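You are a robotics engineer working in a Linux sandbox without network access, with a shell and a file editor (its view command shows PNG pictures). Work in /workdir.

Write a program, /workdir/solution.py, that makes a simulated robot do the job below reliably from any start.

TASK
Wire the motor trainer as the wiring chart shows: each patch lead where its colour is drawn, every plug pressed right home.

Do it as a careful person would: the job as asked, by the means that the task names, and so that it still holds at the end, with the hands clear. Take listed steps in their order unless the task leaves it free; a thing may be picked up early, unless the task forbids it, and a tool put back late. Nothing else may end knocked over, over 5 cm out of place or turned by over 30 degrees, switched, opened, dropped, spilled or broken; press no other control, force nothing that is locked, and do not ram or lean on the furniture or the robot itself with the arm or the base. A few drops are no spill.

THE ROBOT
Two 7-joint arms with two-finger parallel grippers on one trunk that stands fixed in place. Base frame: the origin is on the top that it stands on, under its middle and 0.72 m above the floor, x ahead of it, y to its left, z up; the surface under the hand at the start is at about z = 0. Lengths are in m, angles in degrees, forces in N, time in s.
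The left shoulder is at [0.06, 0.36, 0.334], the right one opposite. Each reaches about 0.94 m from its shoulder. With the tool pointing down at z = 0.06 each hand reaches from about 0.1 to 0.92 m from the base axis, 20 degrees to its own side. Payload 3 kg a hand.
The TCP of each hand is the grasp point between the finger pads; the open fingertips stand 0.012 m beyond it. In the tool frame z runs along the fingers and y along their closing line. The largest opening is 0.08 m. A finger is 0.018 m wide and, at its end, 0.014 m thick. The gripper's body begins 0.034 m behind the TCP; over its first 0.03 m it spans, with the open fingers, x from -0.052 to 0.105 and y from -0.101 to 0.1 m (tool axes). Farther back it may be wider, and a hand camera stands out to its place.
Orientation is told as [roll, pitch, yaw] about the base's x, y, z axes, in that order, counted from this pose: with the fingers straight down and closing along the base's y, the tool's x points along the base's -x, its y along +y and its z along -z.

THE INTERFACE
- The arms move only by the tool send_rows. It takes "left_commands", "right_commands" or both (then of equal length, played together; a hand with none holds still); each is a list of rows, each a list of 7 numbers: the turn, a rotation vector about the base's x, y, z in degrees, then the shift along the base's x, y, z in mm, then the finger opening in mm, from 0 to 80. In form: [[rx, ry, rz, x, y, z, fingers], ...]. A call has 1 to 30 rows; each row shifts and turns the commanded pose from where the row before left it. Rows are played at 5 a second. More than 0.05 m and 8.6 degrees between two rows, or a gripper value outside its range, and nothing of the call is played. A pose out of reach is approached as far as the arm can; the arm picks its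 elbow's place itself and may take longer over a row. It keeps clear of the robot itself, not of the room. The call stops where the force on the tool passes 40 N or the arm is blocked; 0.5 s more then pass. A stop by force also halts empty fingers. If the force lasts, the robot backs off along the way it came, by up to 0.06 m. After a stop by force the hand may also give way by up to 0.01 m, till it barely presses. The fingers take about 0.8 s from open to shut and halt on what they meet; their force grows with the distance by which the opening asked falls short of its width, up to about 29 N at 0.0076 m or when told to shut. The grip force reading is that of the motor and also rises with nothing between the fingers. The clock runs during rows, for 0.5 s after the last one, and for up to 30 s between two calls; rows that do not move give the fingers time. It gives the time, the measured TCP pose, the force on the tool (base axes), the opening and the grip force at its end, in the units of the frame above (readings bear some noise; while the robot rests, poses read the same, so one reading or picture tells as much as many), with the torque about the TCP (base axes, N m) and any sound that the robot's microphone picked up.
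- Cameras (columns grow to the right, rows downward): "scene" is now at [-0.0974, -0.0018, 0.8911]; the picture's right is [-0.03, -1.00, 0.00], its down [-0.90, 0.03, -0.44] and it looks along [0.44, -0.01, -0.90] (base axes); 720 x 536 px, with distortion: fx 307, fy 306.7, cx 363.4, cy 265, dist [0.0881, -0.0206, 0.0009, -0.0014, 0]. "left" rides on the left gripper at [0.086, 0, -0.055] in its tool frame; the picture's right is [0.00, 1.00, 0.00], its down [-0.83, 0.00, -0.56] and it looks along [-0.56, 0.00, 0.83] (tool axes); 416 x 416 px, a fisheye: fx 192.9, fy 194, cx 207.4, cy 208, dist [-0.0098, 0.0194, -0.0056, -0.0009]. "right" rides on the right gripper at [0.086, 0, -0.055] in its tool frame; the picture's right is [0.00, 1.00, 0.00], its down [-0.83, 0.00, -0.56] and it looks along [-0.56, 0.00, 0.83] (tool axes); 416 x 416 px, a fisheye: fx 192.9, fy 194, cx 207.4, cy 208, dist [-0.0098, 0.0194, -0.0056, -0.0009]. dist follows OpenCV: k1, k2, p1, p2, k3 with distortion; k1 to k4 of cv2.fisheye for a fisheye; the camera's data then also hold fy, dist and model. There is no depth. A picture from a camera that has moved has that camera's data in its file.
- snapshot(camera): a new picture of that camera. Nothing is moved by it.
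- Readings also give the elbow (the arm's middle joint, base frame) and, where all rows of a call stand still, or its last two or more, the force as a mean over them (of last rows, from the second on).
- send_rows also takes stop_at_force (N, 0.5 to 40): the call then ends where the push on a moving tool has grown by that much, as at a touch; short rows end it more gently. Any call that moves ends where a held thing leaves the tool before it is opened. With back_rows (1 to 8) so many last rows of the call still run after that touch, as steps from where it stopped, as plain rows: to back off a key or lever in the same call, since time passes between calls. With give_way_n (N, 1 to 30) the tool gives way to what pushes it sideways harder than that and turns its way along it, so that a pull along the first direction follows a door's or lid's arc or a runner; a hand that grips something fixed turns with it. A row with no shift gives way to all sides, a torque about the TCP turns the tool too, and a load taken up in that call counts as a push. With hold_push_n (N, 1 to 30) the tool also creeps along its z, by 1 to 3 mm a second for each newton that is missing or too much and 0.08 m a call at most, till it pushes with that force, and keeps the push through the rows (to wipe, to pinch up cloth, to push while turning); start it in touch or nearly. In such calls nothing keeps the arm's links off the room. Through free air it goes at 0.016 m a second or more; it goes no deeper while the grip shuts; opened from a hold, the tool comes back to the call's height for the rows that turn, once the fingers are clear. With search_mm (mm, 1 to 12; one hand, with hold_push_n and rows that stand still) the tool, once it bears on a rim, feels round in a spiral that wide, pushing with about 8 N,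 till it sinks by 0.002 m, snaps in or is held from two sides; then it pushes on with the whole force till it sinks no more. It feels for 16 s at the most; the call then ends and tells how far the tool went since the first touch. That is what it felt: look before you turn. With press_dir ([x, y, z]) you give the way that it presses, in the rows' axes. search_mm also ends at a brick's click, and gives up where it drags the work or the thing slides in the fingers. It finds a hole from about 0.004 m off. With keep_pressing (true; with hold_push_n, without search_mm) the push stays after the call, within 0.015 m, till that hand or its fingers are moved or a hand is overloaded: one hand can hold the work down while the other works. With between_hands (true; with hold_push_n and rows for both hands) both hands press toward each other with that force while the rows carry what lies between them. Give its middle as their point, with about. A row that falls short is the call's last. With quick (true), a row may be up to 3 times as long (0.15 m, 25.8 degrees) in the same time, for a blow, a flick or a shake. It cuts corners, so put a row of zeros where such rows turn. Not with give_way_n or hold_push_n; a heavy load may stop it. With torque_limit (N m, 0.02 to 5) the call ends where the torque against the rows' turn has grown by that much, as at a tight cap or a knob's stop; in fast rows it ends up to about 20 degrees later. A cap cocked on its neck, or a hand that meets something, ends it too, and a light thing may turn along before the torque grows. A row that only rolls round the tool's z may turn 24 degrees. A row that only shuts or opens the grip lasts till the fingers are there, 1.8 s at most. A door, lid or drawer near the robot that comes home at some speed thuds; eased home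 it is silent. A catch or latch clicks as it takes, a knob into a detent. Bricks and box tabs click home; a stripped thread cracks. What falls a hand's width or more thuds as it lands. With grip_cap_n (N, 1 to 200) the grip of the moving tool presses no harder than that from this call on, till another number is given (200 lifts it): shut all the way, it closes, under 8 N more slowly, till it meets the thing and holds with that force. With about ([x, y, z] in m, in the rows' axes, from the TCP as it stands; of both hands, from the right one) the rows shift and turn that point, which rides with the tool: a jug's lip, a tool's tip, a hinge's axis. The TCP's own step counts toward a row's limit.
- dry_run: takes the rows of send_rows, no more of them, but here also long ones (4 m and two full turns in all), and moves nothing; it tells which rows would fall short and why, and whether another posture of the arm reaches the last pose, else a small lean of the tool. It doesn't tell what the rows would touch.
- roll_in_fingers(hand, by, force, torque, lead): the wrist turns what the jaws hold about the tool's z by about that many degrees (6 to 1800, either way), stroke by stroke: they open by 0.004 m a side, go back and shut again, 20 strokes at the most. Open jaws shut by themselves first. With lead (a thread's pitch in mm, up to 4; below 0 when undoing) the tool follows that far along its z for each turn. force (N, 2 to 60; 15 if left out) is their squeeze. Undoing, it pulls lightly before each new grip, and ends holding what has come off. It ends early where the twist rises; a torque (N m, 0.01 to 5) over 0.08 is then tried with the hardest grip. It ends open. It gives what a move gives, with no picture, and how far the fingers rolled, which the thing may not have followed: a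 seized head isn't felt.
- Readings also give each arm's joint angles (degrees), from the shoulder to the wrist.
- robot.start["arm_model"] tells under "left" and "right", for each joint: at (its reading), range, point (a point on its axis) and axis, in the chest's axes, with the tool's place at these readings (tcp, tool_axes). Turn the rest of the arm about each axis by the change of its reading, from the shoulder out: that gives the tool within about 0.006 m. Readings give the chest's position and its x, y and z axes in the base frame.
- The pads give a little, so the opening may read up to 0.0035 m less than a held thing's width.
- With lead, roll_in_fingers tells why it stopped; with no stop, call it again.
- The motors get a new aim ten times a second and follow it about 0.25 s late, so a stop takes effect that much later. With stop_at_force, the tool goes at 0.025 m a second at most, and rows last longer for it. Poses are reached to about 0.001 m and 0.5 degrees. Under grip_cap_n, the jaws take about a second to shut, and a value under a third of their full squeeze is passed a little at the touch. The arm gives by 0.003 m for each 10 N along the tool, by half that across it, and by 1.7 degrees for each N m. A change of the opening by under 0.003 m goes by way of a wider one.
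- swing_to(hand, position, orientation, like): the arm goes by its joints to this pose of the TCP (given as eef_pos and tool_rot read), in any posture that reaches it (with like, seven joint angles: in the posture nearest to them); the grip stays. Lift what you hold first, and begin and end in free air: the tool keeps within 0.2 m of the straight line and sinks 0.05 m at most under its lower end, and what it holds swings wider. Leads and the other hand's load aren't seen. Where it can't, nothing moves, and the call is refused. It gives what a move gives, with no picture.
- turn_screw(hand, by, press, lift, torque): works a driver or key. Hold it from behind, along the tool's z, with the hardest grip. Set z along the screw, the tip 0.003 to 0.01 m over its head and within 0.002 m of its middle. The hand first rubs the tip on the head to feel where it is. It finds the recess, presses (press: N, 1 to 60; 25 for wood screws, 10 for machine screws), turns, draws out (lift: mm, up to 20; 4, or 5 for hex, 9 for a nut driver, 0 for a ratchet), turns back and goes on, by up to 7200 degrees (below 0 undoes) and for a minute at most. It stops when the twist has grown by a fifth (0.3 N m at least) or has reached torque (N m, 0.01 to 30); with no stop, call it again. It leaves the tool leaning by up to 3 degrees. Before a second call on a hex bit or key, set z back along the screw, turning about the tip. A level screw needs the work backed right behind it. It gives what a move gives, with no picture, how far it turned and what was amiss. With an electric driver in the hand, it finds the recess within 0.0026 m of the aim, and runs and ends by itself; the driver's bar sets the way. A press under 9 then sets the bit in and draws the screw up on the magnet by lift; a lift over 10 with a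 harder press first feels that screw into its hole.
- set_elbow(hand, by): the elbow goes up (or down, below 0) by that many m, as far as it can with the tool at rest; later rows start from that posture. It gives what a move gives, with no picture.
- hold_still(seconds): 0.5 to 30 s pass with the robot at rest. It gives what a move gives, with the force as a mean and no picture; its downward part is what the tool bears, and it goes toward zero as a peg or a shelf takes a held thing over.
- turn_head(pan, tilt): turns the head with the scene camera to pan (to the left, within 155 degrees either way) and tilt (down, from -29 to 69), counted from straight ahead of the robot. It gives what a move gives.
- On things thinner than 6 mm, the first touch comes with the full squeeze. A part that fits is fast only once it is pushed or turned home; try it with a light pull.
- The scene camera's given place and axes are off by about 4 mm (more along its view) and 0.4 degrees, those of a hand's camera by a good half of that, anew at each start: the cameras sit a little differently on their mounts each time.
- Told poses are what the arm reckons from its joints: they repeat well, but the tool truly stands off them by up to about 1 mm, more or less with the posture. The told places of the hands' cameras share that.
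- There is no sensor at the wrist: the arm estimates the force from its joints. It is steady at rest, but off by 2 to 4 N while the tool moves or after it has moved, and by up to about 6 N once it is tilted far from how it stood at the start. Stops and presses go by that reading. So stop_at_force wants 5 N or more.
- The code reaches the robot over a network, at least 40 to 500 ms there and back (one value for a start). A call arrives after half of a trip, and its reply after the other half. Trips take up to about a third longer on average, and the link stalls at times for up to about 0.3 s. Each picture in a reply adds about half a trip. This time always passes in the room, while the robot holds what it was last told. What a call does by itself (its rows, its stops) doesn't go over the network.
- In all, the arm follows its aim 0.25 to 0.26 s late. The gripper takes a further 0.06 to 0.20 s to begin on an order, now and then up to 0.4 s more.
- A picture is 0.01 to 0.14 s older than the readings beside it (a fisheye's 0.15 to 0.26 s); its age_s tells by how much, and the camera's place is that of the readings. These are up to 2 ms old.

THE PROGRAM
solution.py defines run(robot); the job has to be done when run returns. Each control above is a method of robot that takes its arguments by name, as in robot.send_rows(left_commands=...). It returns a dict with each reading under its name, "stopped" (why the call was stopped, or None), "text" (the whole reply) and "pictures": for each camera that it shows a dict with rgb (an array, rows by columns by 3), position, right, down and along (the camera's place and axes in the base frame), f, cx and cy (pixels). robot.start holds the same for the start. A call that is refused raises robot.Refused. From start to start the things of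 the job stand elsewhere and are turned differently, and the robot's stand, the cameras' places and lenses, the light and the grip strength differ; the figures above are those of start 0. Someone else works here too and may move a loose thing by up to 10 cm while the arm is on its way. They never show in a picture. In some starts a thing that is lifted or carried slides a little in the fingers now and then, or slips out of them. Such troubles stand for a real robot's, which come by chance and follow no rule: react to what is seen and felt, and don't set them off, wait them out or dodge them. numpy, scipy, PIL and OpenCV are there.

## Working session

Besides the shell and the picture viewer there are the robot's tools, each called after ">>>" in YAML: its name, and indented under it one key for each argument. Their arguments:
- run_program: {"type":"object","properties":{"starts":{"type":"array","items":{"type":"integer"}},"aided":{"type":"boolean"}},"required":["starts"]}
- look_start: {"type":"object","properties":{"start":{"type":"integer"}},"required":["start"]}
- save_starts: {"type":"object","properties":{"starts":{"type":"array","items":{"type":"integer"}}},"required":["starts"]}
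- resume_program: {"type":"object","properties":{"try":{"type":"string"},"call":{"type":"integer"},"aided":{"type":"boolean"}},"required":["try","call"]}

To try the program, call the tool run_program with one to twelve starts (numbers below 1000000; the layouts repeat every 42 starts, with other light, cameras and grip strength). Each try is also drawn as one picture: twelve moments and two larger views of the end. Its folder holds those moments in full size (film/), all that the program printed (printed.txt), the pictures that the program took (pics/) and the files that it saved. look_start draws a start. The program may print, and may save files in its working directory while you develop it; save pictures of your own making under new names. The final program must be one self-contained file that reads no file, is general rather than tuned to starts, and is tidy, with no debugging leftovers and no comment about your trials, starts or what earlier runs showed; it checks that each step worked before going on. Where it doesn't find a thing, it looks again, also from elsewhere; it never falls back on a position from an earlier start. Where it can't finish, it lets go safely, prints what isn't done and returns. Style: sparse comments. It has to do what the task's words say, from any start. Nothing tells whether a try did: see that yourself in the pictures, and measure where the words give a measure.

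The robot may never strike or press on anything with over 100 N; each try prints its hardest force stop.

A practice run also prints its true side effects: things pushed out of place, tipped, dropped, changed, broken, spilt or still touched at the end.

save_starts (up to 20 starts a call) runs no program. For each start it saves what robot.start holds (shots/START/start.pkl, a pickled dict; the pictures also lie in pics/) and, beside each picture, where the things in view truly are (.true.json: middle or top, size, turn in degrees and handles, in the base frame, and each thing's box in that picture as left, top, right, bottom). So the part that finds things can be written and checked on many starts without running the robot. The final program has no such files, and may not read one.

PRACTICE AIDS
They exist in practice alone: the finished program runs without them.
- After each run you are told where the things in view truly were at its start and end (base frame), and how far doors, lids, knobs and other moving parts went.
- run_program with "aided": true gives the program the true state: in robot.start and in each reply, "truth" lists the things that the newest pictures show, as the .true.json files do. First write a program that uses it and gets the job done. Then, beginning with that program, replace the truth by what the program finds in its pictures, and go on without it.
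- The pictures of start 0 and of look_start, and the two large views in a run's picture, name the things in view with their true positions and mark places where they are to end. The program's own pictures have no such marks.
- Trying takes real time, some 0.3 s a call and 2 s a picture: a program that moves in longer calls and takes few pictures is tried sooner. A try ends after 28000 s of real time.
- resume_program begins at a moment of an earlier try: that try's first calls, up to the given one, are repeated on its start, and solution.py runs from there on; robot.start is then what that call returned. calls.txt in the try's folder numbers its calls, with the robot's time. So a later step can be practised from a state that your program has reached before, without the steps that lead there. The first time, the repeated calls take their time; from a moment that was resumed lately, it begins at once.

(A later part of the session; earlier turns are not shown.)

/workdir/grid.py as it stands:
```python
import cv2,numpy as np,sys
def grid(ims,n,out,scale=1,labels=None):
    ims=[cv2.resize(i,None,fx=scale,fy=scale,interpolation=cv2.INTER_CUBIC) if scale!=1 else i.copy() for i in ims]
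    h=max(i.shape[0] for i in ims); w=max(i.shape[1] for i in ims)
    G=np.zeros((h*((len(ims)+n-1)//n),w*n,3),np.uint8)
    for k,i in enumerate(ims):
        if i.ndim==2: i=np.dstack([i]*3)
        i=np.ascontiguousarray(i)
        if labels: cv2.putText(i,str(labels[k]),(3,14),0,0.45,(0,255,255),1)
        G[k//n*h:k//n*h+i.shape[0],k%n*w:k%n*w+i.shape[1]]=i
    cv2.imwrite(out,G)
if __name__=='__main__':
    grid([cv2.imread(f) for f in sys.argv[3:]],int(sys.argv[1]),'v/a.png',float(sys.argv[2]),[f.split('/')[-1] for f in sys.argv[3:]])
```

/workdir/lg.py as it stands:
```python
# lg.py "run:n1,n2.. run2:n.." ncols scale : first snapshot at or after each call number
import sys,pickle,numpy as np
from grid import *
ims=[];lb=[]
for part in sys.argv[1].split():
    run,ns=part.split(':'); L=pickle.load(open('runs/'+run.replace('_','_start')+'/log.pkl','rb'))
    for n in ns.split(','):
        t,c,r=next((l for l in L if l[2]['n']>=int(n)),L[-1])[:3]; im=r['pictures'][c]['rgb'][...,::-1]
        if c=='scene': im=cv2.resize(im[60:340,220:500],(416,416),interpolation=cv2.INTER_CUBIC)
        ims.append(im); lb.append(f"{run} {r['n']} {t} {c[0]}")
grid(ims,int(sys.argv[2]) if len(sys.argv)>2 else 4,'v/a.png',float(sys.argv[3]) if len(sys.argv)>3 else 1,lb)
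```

```bash
cd /workdir
grep -H 'heard' runs/021_start*/trace.txt | grep -v 'heard: snap' | sed -e 's/runs.021_//; s/.trace.txt//; s/  */ /g' | cut -c1-190 | head -40; grep -e "^\[31[0-9].*{" -e "^\[358.*{" runs/024_start23/trace.txt | cut -c1-260
```

```text
start10:[369 603s 663r] attempt>insert>let_go>rise>line l [0.3295, 0.0971, 0.2651] [0, -15, -135] F [-0.1, 0.7, -1.3] gap 0.0202 heard: pop 
start10:[467 772s 898r] attempt>locate>survey>swing r [0.5373, -0.2549, 0.1777] [5, 4, 6] F [-2.3, 0.6, 1.6] gap 0.0198 heard: thud 
start2:[562 929s 1258r] attempt>recover>withdraw>grip r [0.4098, -0.0571, 0.4293] [6, 57, -70] F [-0.3, -0.1, 0.8] gap 0.0105 heard: thud 
start2:[614 1008s 1374r] attempt>pick>rise>line l [0.3673, -0.0093, 0.4405] [0, 9, -132] F [1.1, 0.3, 0.2] gap 0.0027 heard: pop, pop 
start23:[184 368s 385r] attempt>recover>withdraw>grip l [0.3618, 0.3004, 0.1099] [0, 38, 78] F [-2.0, 0.0, 0.7] gap 0.0104 heard: thud 
[313 622s 115r] {'orange': (38, {'yellow', 'black'}, 0.61), 'yellow': (18, {'orange', 'black'}, 0.71), 'black': (3, {'yellow', 'orange'}, 0.12)}
[316 627s 118r] black [(array([0.3856, 0.2808, 0.006 ]), array([-0.9124,  0.4091,  0.0155]), 0.73), (array([0.3698, 0.2498, 0.0073]), array([-0.9272,  0.3706,  0.0535]), 0.72)] {'yellow', 'orange'}
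[358 713s 225r] {'orange': (1, {'yellow'}, -0.89), 'yellow': (19, {'orange'}, -0.29), 'black': (1, {'yellow', 'orange'}, 5.0)}
```

```bash
cd /workdir && python3 lg.py "021_10:365,371,374,459,466,469" 3 0.9
```

```text
(no output)
```

View /workdir/v/a.png

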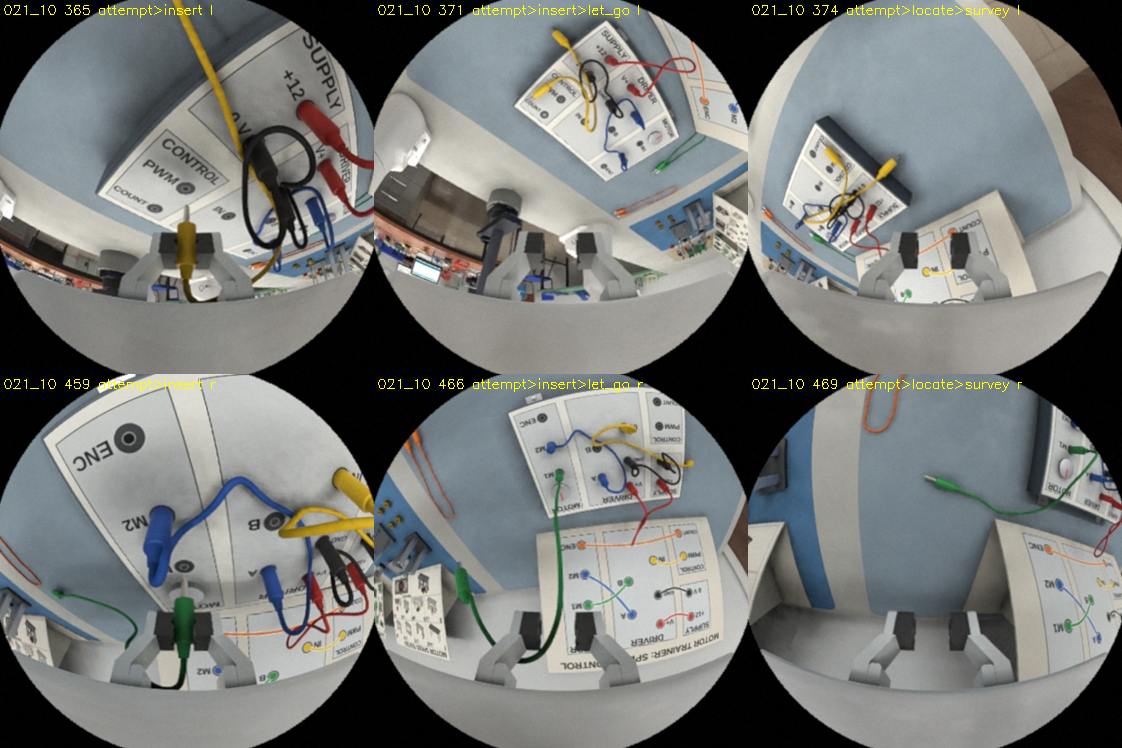

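```bash
cd /workdir && wc -l src/*.py dev.py && cat build.sh && cat src/a_core.py
```

```text
  249 src/a_core.py
  464 src/b_vision.py
  223 src/c_motion.py
  834 src/d_task.py
  114 dev.py
 1884 total
#!/bin/sh
# build.sh [run call]
cd /workdir; cat src/a_core.py src/b_vision.py src/c_motion.py src/d_task.py dev.py > solution.py
if [ -n "$1" ]; then python3 -c "
import pickle,base64,sys
s=pickle.load(open('$1/states.pkl','rb'))[$2]
print('RESUME =',repr(($2,base64.b64encode(s).decode())))" >> solution.py; fi
python3 -m py_compile solution.py
"""Wires the motor trainer as its chart shows.

The plugs lie flat and have to go in upright: one hand picks a plug up by its
pin, the other takes it over by the body and presses it into its socket.
"""
from collections import namedtuple
from contextlib import suppress
from itertools import product

import cv2
import numpy as np
from scipy.optimize import least_squares, linear_sum_assignment
from scipy.spatial.transform import Rotation

X, Y, Z = np.eye(3)
DOWN = np.diag([-1.0, 1.0, -1.0])
HANDS = ("left", "right")
OTHER = {"left": "right", "right": "left"}

# The trainer's face, measured from its middle (x away from the robot, y to the left).
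SOCKETS = {
    "+12": (0.0601, 0.0780), "0 V": (0.0221, 0.0779), "PWM": (-0.0360, 0.0777),
    "COUNT": (-0.0739, 0.0776), "V+": (0.0603, 0.0220), "GND": (0.0163, 0.0218),
    "IN": (-0.0357, 0.0216), "A": (0.0384, -0.0221), "B": (-0.0095, -0.0222),
    "M1": (0.0167, -0.0841), "M2": (-0.0272, -0.0843), "ENC": (-0.0712, -0.0845),
}
NAMES = list(SOCKETS)
LAYOUT = np.array(list(SOCKETS.values()))
SOCKET_TOP, RING_TOP = 0.035, 0.0365
TRAINER_HALF = np.array([0.098, 0.129, 0.035])
ROTOR = np.array([0.050, -0.092])

# The chart repeats the face, enlarged, on a leaning board.
CHART_LEAN, CHART_SCALE, CHART_MIDDLE, CHART_HEIGHT, CHART_WIDTH = 30.0, 1.4, 0.139, 0.303, 0.424

# Hue and saturation of the leads' colours, with the trainer's face taken as white.
HUES = {"red": (0, 0.66), "orange": (22, 0.68), "yellow": (47, 0.64), "green": (137, 0.52), "blue": (-137, 0.58)}
COLOURS = [*HUES, "black"]

# A plug, measured from the front face of its body.
PIN, BODY, CONE, RADIUS = 0.017, 0.028, 0.008, 0.0055
PIN_FELT, CORD = 0.0155, 0.27


class Trouble(Exception):
    """A step did not work out."""


def unit(v):
    v = np.asarray(v, float)
    return v / (np.linalg.norm(v, axis=-1, keepdims=True) + 1e-12)


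def norm(v):
    return np.linalg.norm(v, axis=-1)


def turn(axis, degrees):
    return Rotation.from_rotvec(unit(axis) * np.radians(degrees)).as_matrix()


def frame(z, x):
    z = unit(z)
    x = unit(x - z * (x @ z))
    return np.array([x, np.cross(z, x), z]).T


def from_rpy(angles):
    return Rotation.from_euler("xyz", angles, degrees=True).as_matrix() @ DOWN


def angle_between(A, B):
    trace = np.einsum("...ij,...ij->...", A, B)
    return np.degrees(np.arccos(np.clip((trace - 1) / 2, -1, 1)))


def heading(degrees):
    return turn(Z, degrees) @ X


def box_distance(P, low, high):
    d = np.maximum(np.asarray(low) - P, P - np.asarray(high))
    return norm(np.maximum(d, 0)) + np.minimum(d.max(-1), 0)


def post_distance(P, xy, top):
    return np.hypot(norm(P[..., :2] - xy), np.maximum(P[..., 2] - top, 0))


def hand_spheres(gap):
    """Spheres (x, y, z, radius) that fill the gripper, in the tool frame."""
    s = [(x, y, -0.047, 0.013) for x in (-0.008, 0.008) for y in np.linspace(-0.088, 0.088, 11)]
    s += [(0, y, -0.075, 0.031) for y in np.linspace(-0.072, 0.072, 5)]
    s += [(-0.038, y, z, 0.015) for y in (-0.008, 0.008) for z in (-0.053, -0.078)]
    s += [(0.086, 0, -0.055, 0.021), (0.06, 0, -0.085, 0.014)]
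    s += [(0, 0, -0.13, 0.047), (0, 0.055, -0.135, 0.027), (0, -0.055, -0.135, 0.027)]
    for side in (-1, 1):
        s += [(x, side * (gap / 2 + 0.017), -0.026, 0.009) for x in (-0.003, 0.003)]
        s += [(x, side * (gap / 2 + 0.011), -0.011, 0.007) for x in (-0.003, 0.003)]
        s += [(x, side * (gap / 2 + y), z, 0.004)
              for x in (-0.005, 0.005) for y in (0.004, 0.010) for z in (0.0, 0.008)]
    return np.array(s)


class Arm:
    """Kinematics of one arm, for many postures at once."""

    def __init__(self, start, hand):
        model = start["arm_model"][hand]
        chest = np.array(start["chest position"])
        axes = np.array(start["chest axes"])
        self.q0 = np.radians(model["at"])
        self.limits = np.radians(model["range"])
        self.mid = self.limits.mean(1)
        self.half = self.limits[:, 1] - self.mid
        self.points = np.array(model["point"]) @ axes + chest
        self.axes = unit(np.array(model["axis"]) @ axes)
        self.tcp = np.array(model["tcp"]) @ axes + chest
        self.tool = (np.array(model["tool_axes"]) @ axes).T
        self.cross = np.array([np.cross(np.eye(3), a) for a in self.axes])
        self.inward = -np.sign(self.points[0, 1])
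        self.seeds = np.radians([[q1, q2, q3, 140, q5, 40, 0]
                                 for q1, q2, q3 in ((25, 10, 20), (-25, 35, 75))
                                 for q5 in (-70, 10, 100)])

    def fk(self, Q):
        n = len(Q)
        R, t = np.tile(np.eye(3), (n, 1, 1)), np.zeros((n, 3))
        points, axes = np.empty((n, 7, 3)), np.empty((n, 7, 3))
        for i, K in enumerate(self.cross):
            points[:, i] = R @ self.points[i] + t
            axes[:, i] = R @ self.axes[i]
            d = (Q[:, i] - self.q0[i])[:, None, None]
            R = R @ (np.eye(3) + np.sin(d) * K + (1 - np.cos(d)) * (K @ K))
            t = points[:, i] - R @ self.points[i]
        return R @ self.tcp + t, R @ self.tool, points, axes

    def ik(self, p, R, Q, steps=24, relax=True):
        """Postures for poses (p, R) from seeds Q, and their margin to the joint limits in degrees."""
        Q = np.array(Q, float)
        for step in range(steps):
            tcp, tool, points, axes = self.fk(Q)
            z = tool[:, :, 2]
            error = np.hstack([p - tcp, 0.3 * (R[:, :, 2] - z)])
            J = np.concatenate([np.cross(axes, tcp[:, None] - points),
                                0.3 * np.cross(axes, z[:, None])], 2)[:, :6]
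            drift = np.zeros((len(Q), 6))
            if relax and step < steps - 5:
                u = ((Q - self.mid) / self.half)[:, :6]
                drift = -0.8 * u ** 7 - 0.25 * u * [1, 0.3, 1, 0, 0.3, 0]
            rest = error - np.einsum("nij,ni->nj", J, drift)
            G = np.swapaxes(J, 1, 2) @ J + 1e-4 * np.eye(6)
            dq = drift + (J @ np.linalg.solve(G, rest[..., None]))[..., 0]
            dq *= np.minimum(1, 0.4 / (np.abs(dq).max(1, keepdims=True) + 1e-9))
            Q[:, :6] = np.clip(Q[:, :6] + dq, *self.limits[:6].T)
        tcp, tool, _, axes = self.fk(Q)
        have, want = tool[:, :, 0], R[:, :, 0]
        roll = np.arctan2((np.cross(have, want) * axes[:, 6]).sum(1), (have * want).sum(1))
        Q[:, 6] = (Q[:, 6] + roll - self.mid[6] + np.pi) % (2 * np.pi) - np.pi + self.mid[6]
        margin = np.degrees((self.half - np.abs(Q - self.mid)).min(1))
        missed = norm(p - tcp) + 0.3 * norm(R[:, :, 2] - tool[:, :, 2]) > 0.002
        return Q, np.where(missed, -90.0, margin)

    def spheres(self, Q, gap):
        """Centres and radii of spheres round the gripper and then round the links."""
        tcp, tool, points, axes = self.fk(Q)
        hand = hand_spheres(gap)
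        shoulder, elbow, wrist = points[:, 1], points[:, 3], points[:, 5]
        upper, z = unit(points[:, 2] - shoulder), tool[:, :, 2]
        fore = axes[:, 4] * np.sign(((wrist - elbow) * axes[:, 4]).sum(1))[:, None]
        a, b, c = (self.inward * axes[:, i] for i in (1, 3, 5))
        links = [(tcp - 0.18 * z, 0.05), (tcp - 0.24 * z, 0.047), (wrist, 0.055), (wrist + 0.075 * c, 0.054),
                 (wrist - 0.08 * fore + 0.08 * c, 0.04), (wrist - 0.16 * fore + 0.05 * c, 0.05),
                 (wrist - 0.24 * fore, 0.06), (wrist - 0.31 * fore, 0.06), (elbow + 0.055 * b, 0.068),
                 (elbow - 0.05 * b, 0.06), (shoulder + 0.19 * upper, 0.065), (shoulder + 0.1 * upper, 0.067),
                 (shoulder + 0.082 * a + 0.01 * Z, 0.068), (shoulder - 0.07 * a, 0.065)]
        centres = np.concatenate([tcp[:, None] + hand[:, :3] @ np.swapaxes(tool, 1, 2),
                                  np.stack([centre for centre, _ in links], 1)], 1)
        return centres, np.r_[hand[:, 3], [radius for _, radius in links]]

    def awkwardness(self, Q):
        tcp, _, points, axes = self.fk(Q)
        J = np.concatenate([np.cross(axes, tcp[:, None] - points), 0.3 * axes], 2)
        weakest = np.sqrt(np.abs(np.linalg.eigvalsh(np.swapaxes(J, 1, 2) @ J)[:, 0]))
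        margin = np.degrees(self.half - np.abs(Q - self.mid))
        tight = (np.maximum(1 - margin / [30, 30, 30, 18, 30, 35, 25], 0) ** 2).sum(1)
        twisted = np.maximum(np.abs(Q[:, 2]) - 0.5, 0)
        return 2 * tight + np.maximum(1 - weakest / 0.05, 0) * 2 + np.maximum(0.55 - points[:, 3, 2], 0) * 5 + twisted


N_HAND = len(hand_spheres(0))
FINGERS = np.arange(N_HAND) >= N_HAND - 24
MARKS = [0, 10, 31]


class Room:
    """What stands in the arms' way."""

    def __init__(self, bases):
        self.bases = bases
        self.trainer = None
        self.chart = None
        self.filled = {}

    def on_trainer(self, xy, z=SOCKET_TOP):
        xy = np.asarray(xy, float)
        flat = np.concatenate([xy, np.zeros_like(xy[..., :1])], -1)
        return flat @ turn(Z, self.trainer[2]).T + [*self.trainer[:2], z]

    def socket(self, name):
        return self.on_trainer(SOCKETS[name])

    def in_trainer_frame(self, P):
        return (P - [*self.trainer[:2], 0]) @ turn(Z, self.trainer[2])

    def trainer_distance(self, P):
        return box_distance(self.in_trainer_frame(P), -TRAINER_HALF, TRAINER_HALF)

    def chart_frame(self):
        """The middle of the chart's foot, and its axes: up the face, to the left, out of the face."""
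        return np.array([*self.chart[:2], 0]), turn(Z, self.chart[2]) @ turn(Y, CHART_LEAN - 90)

    def chart_distance(self, P):
        foot, axes = self.chart_frame()
        half = CHART_WIDTH / 2
        return box_distance((P - foot) @ axes, (-0.01, -half, -0.2), (CHART_HEIGHT, half, 0))

    def reserve(self, P):
        """Distance from what needs a wider berth: the chart, and the zones that the robot keeps round its bases."""
        zones = [post_distance(P, base[:2], 0.13) - 0.108 for base in self.bases]
        return np.min(zones + ([] if self.chart is None else [self.chart_distance(P) - 0.008]), 0)

    def distance(self, P, skip=None):
        """Distance from the fixed things other than the table top."""
        d = np.minimum(0.74 - P[..., 0], box_distance(P, (0.15, -2, -1), (1, -0.45, 0.17)))
        d = np.minimum(d, box_distance(P, (0.5, -2, -1), (1, -0.45, 0.32)))
        d = np.minimum(d, box_distance(P, (-0.06, -0.04, 0), (0.062, 0.04, 0.16)))
        d = np.minimum(d, box_distance(P, (-0.15, -0.035, 0), (0.03, 0.035, 1.0)))
        for base in self.bases:
            d = np.minimum(d, post_distance(P, base[:2], 0.26) - 0.072)
        if self.chart is not None:
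            d = np.minimum(d, self.chart_distance(P))
        if self.trainer is not None:
            d = np.minimum(d, self.trainer_distance(P))
            d = np.minimum(d, post_distance(P, self.on_trainer(ROTOR)[:2], 0.042) - 0.018)
            for name in self.filled:
                if name != skip:
                    d = np.minimum(d, post_distance(P, self.socket(name)[:2], SOCKET_TOP + 0.032) - RADIUS)
        return d
```

```bash
cd /workdir && cat src/c_motion.py
```

```text
class Mover:
    """Plans and plays the arms' moves and keeps the latest readings."""

    def __init__(self, robot):
        self.robot = robot
        self.now = robot.start
        self.arms = {h: Arm(robot.start, h) for h in HANDS}
        self.room = Room([arm.points[0] for arm in self.arms.values()])
        self.opening = {h: min(self.gap(h), 0.079) for h in HANDS}
        self.aim = {h: self.pose(h) for h in HANDS}
        self.barred = {h: [] for h in HANDS}
        self.rng = np.random.default_rng(0)

    def pose(self, hand):
        return np.array(self.now[hand + "_eef_pos"]), from_rpy(self.now[hand + "_tool_rot"])

    def joints(self, hand):
        return np.radians(self.now[hand + "_joint angles"])

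    def gap(self, hand):
        return self.now[hand + "_finger_gap"]

    def force(self, hand):
        return np.array(self.now.get(hand + "_mean force", self.now[hand + "_ft_force"]))

    def clearance(self, hand, Q, gap=None, other=None, meeting=False, skip=None):
        """Free space round the arm at postures Q. The fingers count with 1 cm more than they have."""
        gap = self.opening[hand] if gap is None else gap
        P, r = self.arms[hand].spheres(Q, gap)
        d = np.minimum(self.room.distance(P[:, :-2], skip), P[:, :-2, 2]) - r[:-2]
        d[:, :N_HAND] += 0.01 * FINGERS
        d[:, N_HAND:] -= 0.008
        d = np.minimum(d, self.room.reserve(P[:, :-2]) - r[:-2])
        own = norm(P[:, :N_HAND + 2, None] - P[:, None, -4:]) - r[:N_HAND + 2, None] - r[-4:] - 0.008
        free = np.minimum(d.min(1), own.min((1, 2)))
        for marks in self.barred[hand]:
            free = np.where(norm(P[:, MARKS] - marks).max(1) < 0.018, np.minimum(free, 0), free)
        if other is False:
            return free
        other = self.joints(OTHER[hand]) if other is None else other
        P2, r2 = self.arms[OTHER[hand]].spheres(np.atleast_2d(other), self.opening[OTHER[hand]])
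        square = (P * P).sum(2)[:, :, None] + (P2 * P2).sum(2)[:, None] - 2 * P @ np.swapaxes(P2, 1, 2)
        between = np.sqrt(np.abs(square)) - r[:, None] - r2 - 0.016
        if meeting:
            between[:, :N_HAND, :N_HAND] = 1
        return np.minimum(free, between.min((1, 2)))

    def postures(self, hand, poses, near=None, **around):
        """The best posture for each pose, with its cost (infinite where there is none)."""
        arm = self.arms[hand]
        near = self.joints(hand) if near is None else near
        seeds = np.vstack([near, arm.seeds])
        n, k = len(poses), len(seeds)
        p = np.repeat([pose[0] for pose in poses], k, 0)
        R = np.repeat([pose[1] for pose in poses], k, 0)
        Q, margin = arm.ik(p, R, np.tile(seeds, (n, 1)))
        cost = np.full(n * k, np.inf)
        ok = np.flatnonzero((margin > 3) & (np.abs(Q[:, 2]) < 1.7))
        if len(ok):
            free = self.clearance(hand, Q[ok], **around)
            ease = arm.awkwardness(Q[ok]) + 0.15 * norm(Q[ok] - near) + np.maximum(0.02 - free, 0) * 60
            cost[ok] = np.where(free > 0.003, ease, np.inf)
        best = cost.reshape(n, k).argmin(1) + k * np.arange(n)
        return Q[best], cost[best]

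    def follow(self, hand, q, p, R):
        """The posture that a short straight move from q to (p, R) ends in, or None."""
        Q, margin = self.arms[hand].ik(p[None], R[None], q[None], steps=10, relax=False)
        return Q[0] if margin[0] > 2 and np.abs(Q[0] - q).max() < 1.3 else None

    def trace(self, hand, q, poses):
        """The postures that straight moves from q lead to, pose after pose, or None."""
        path = [q]
        for pose in poses:
            path.append(self.follow(hand, path[-1], *pose))
            if path[-1] is None:
                return None

    def lead_in(self, hand, poses, near, **around):
        """A posture at the first pose from which straight moves lead freely through the others, or None."""
        (q,), (cost,) = self.postures(hand, poses[:1], near, **around)
        path = self.trace(hand, q, poses[1:]) if np.isfinite(cost) else None
        return q if path is not None and self.clearance(hand, path, **around).min() > 0.003 else None

    def rise(self, hand, height):
        """Goes straight up to a height, or as near to it as the arm can."""
        p, R = self.aim[hand]
        for z in np.arange(height, p[2] + 0.005, -0.04):
            path = self.trace(hand, self.joints(hand), [(p + (z - p[2]) * t * Z, R) for t in (0.3, 0.6, 1)])
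            if path is not None:
                free = self.clearance(hand, path)
                if free.min() > min(free[0] - 0.002, 0.008):
                    self.shift(hand, (z - p[2]) * Z, step=0.03)
                    return

    def route(self, hand, goal, floor=0.0, anchor=None, reach=CORD, direct=True, **around):
        """Postures to swing through, keeping the TCP over `floor` and within `reach` of `anchor`."""
        arm, start = self.arms[hand], self.joints(hand)
        t = np.linspace(0, 1, 13)[:, None]
        fade = np.clip(1 - 3 * t[:, 0], 0, 1)
        lack = 0.015 - np.minimum(self.clearance(hand, np.array([start, goal]), **around) - 0.004, 0.015)
        ends = arm.fk(np.array([start, goal]))[0]
        low = np.minimum(ends[:, 2] - 0.005, floor)
        far = None if anchor is None else np.maximum(norm(ends - anchor) + 0.003, reach).max()

        def passable(A, B, first=False, last=False):
            A, B = np.broadcast_arrays(np.atleast_2d(A), np.atleast_2d(B))
            Q = A[:, None] * (1 - t) + B[:, None] * t
            tcp = arm.fk(Q.reshape(-1, 7))[0].reshape(len(A), len(t), 3)
            straight = tcp[:, :1] * (1 - t) + tcp[:, -1:] * t
            lowest = np.minimum(low[0] if first else floor, low[1] if last else floor)
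            ok = tcp[..., 2].min(1) >= np.maximum(lowest, straight[..., 2].min(1) - 0.04)
            ok &= norm(tcp - straight).max(1) < 0.17
            if far is not None:
                ok &= norm(tcp - anchor).max(1) <= far
            if ok.any():
                free = self.clearance(hand, Q[ok].reshape(-1, 7), **around).reshape(-1, len(t))
                ok[ok] = (free >= 0.015 - first * fade * lack[0] - last * fade[::-1] * lack[1]).all(1)
            return ok

        if direct and passable(start, goal, True, True)[0]:
            return [goal]
        for spread in (0.04, 0.08, 0.12, 0.04, 0.16, 0.2):
            share = np.clip(self.rng.uniform(-0.15, 1.15, (70, 1)), 0, 1)
            Q = start * (1 - share) + goal * share
            p = ends[0] * (1 - share) + ends[1] * share
            p = p + self.rng.normal(size=p.shape) * spread * 0.6 + Z * spread * (1 if far is None else 0.3)
            vias, margin = arm.ik(p, arm.fk(Q)[1], Q, steps=12, relax=False)
            vias = vias[margin > 5]
            if not len(vias):
                continue
            A, B = vias[passable(start, vias, first=True)], vias[passable(vias, goal, last=True)]
            hop = norm(A[:, None] - B)
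            length = norm(A - start)[:, None] + hop + (hop > 0) + norm(B - goal)
            i, j = np.unravel_index(np.argsort(length, None)[:60], length.shape)
            for k in np.flatnonzero(passable(A[i], B[j]))[:1] if len(i) else ():
                return [A[i[k]], goal] if hop[i[k], j[k]] == 0 else [A[i[k]], B[j[k]], goal]
        return None

    def hop(self, hand, q):
        p, R = (a[0] for a in self.arms[hand].fk(q[None])[:2])
        angles = Rotation.from_matrix(R @ DOWN).as_euler("xyz", degrees=True)
        try:
            self.now = self.robot.swing_to(hand=hand, position=p.tolist(), orientation=angles.tolist(),
                                           like=np.degrees(q).tolist())
        except self.robot.Refused:
            self.bar(hand, p, R)
            return False
        self.aim[hand] = (p, R)
        self.check_arrival(hand)
        return True

    def swing(self, hand, goal, **limits):
        for direct in (True, False, False):
            path = self.route(hand, goal, direct=direct, **limits)
            if path and all(self.hop(hand, q) for q in path):
                return
        raise Trouble(f"no free way for the {hand} arm")

    def bar(self, hand, p, R):
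        """Keeps later plans away from a pose that the arm could not reach."""
        self.barred[hand].append(p + hand_spheres(0)[MARKS, :3] @ R.T)

    def check_arrival(self, hand, slack=0.006):
        (p, R), (aim_p, aim_R) = self.pose(hand), self.aim[hand]
        if self.now["stopped"] or norm(p - aim_p) > slack or angle_between(R, aim_R) > 3:
            self.aim[hand] = (p, R)
            self.bar(hand, aim_p, aim_R)
            raise Trouble(f"the {hand} arm did not get where it was sent")

    def send(self, hand, rows, **options):
        rows = [[float(v) for v in row] for row in rows]
        try:
            self.now = self.robot.send_rows(**{hand + "_commands": rows}, **options)
        except self.robot.Refused as refusal:
            raise Trouble(str(refusal))
        self.opening[hand] = rows[-1][6] / 1000
        return self.now["stopped"]

    def line(self, hand, p, R=None, gap=None, step=0.025, rest=0, **options):
        """Moves straight. With a force stop among the options, tells whether it touched."""
        p0, R0 = self.aim[hand]
        R = R0 if R is None else R
        gap = 1000 * (self.opening[hand] if gap is None else gap)
        spin = Rotation.from_matrix(R @ R0.T).as_rotvec(degrees=True)
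        n = int(np.ceil(max(norm(p - p0) / step, norm(spin) / 7, 1)))
        rows = [[*spin / n, *(p - p0) * 1000 / n, gap]] * n + [[0] * 6 + [gap]] * rest
        for i in range(0, len(rows), 30):
            if self.send(hand, rows[i:i + 30], **options):
                break
        self.aim[hand] = (p, R)
        if "stop_at_force" in options and self.now["stopped"]:
            way = unit(p - p0)
            self.aim[hand] = (p0 + way * ((self.pose(hand)[0] - p0) @ way), R)
            return True
        self.check_arrival(hand, 0.012 if "stop_at_force" in options else 0.006)
        return False

    def through(self, hand, points, step):
        """Moves through points without stopping at them."""
        rows, (p, R) = [], self.aim[hand]
        for point in points:
            n = int(norm(point - p) / step) + 1
            rows += [[0, 0, 0, *(point - p) * 1000 / n, 1000 * self.opening[hand]]] * n
            p = point
        for i in range(0, len(rows), 30):
            if self.send(hand, rows[i:i + 30]):
                break
        self.aim[hand] = (p, R)
        self.check_arrival(hand)

    def shift(self, hand, by, **options):
        return self.line(hand, self.aim[hand][0] + by, **options)

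    def settle(self, hand):
        self.send(hand, [[0] * 6 + [1000 * self.opening[hand]]])

    def grip(self, hand, gap, **options):
        self.send(hand, [[0] * 6 + [1000 * gap]] * 2, **options)
        return self.gap(hand)
```

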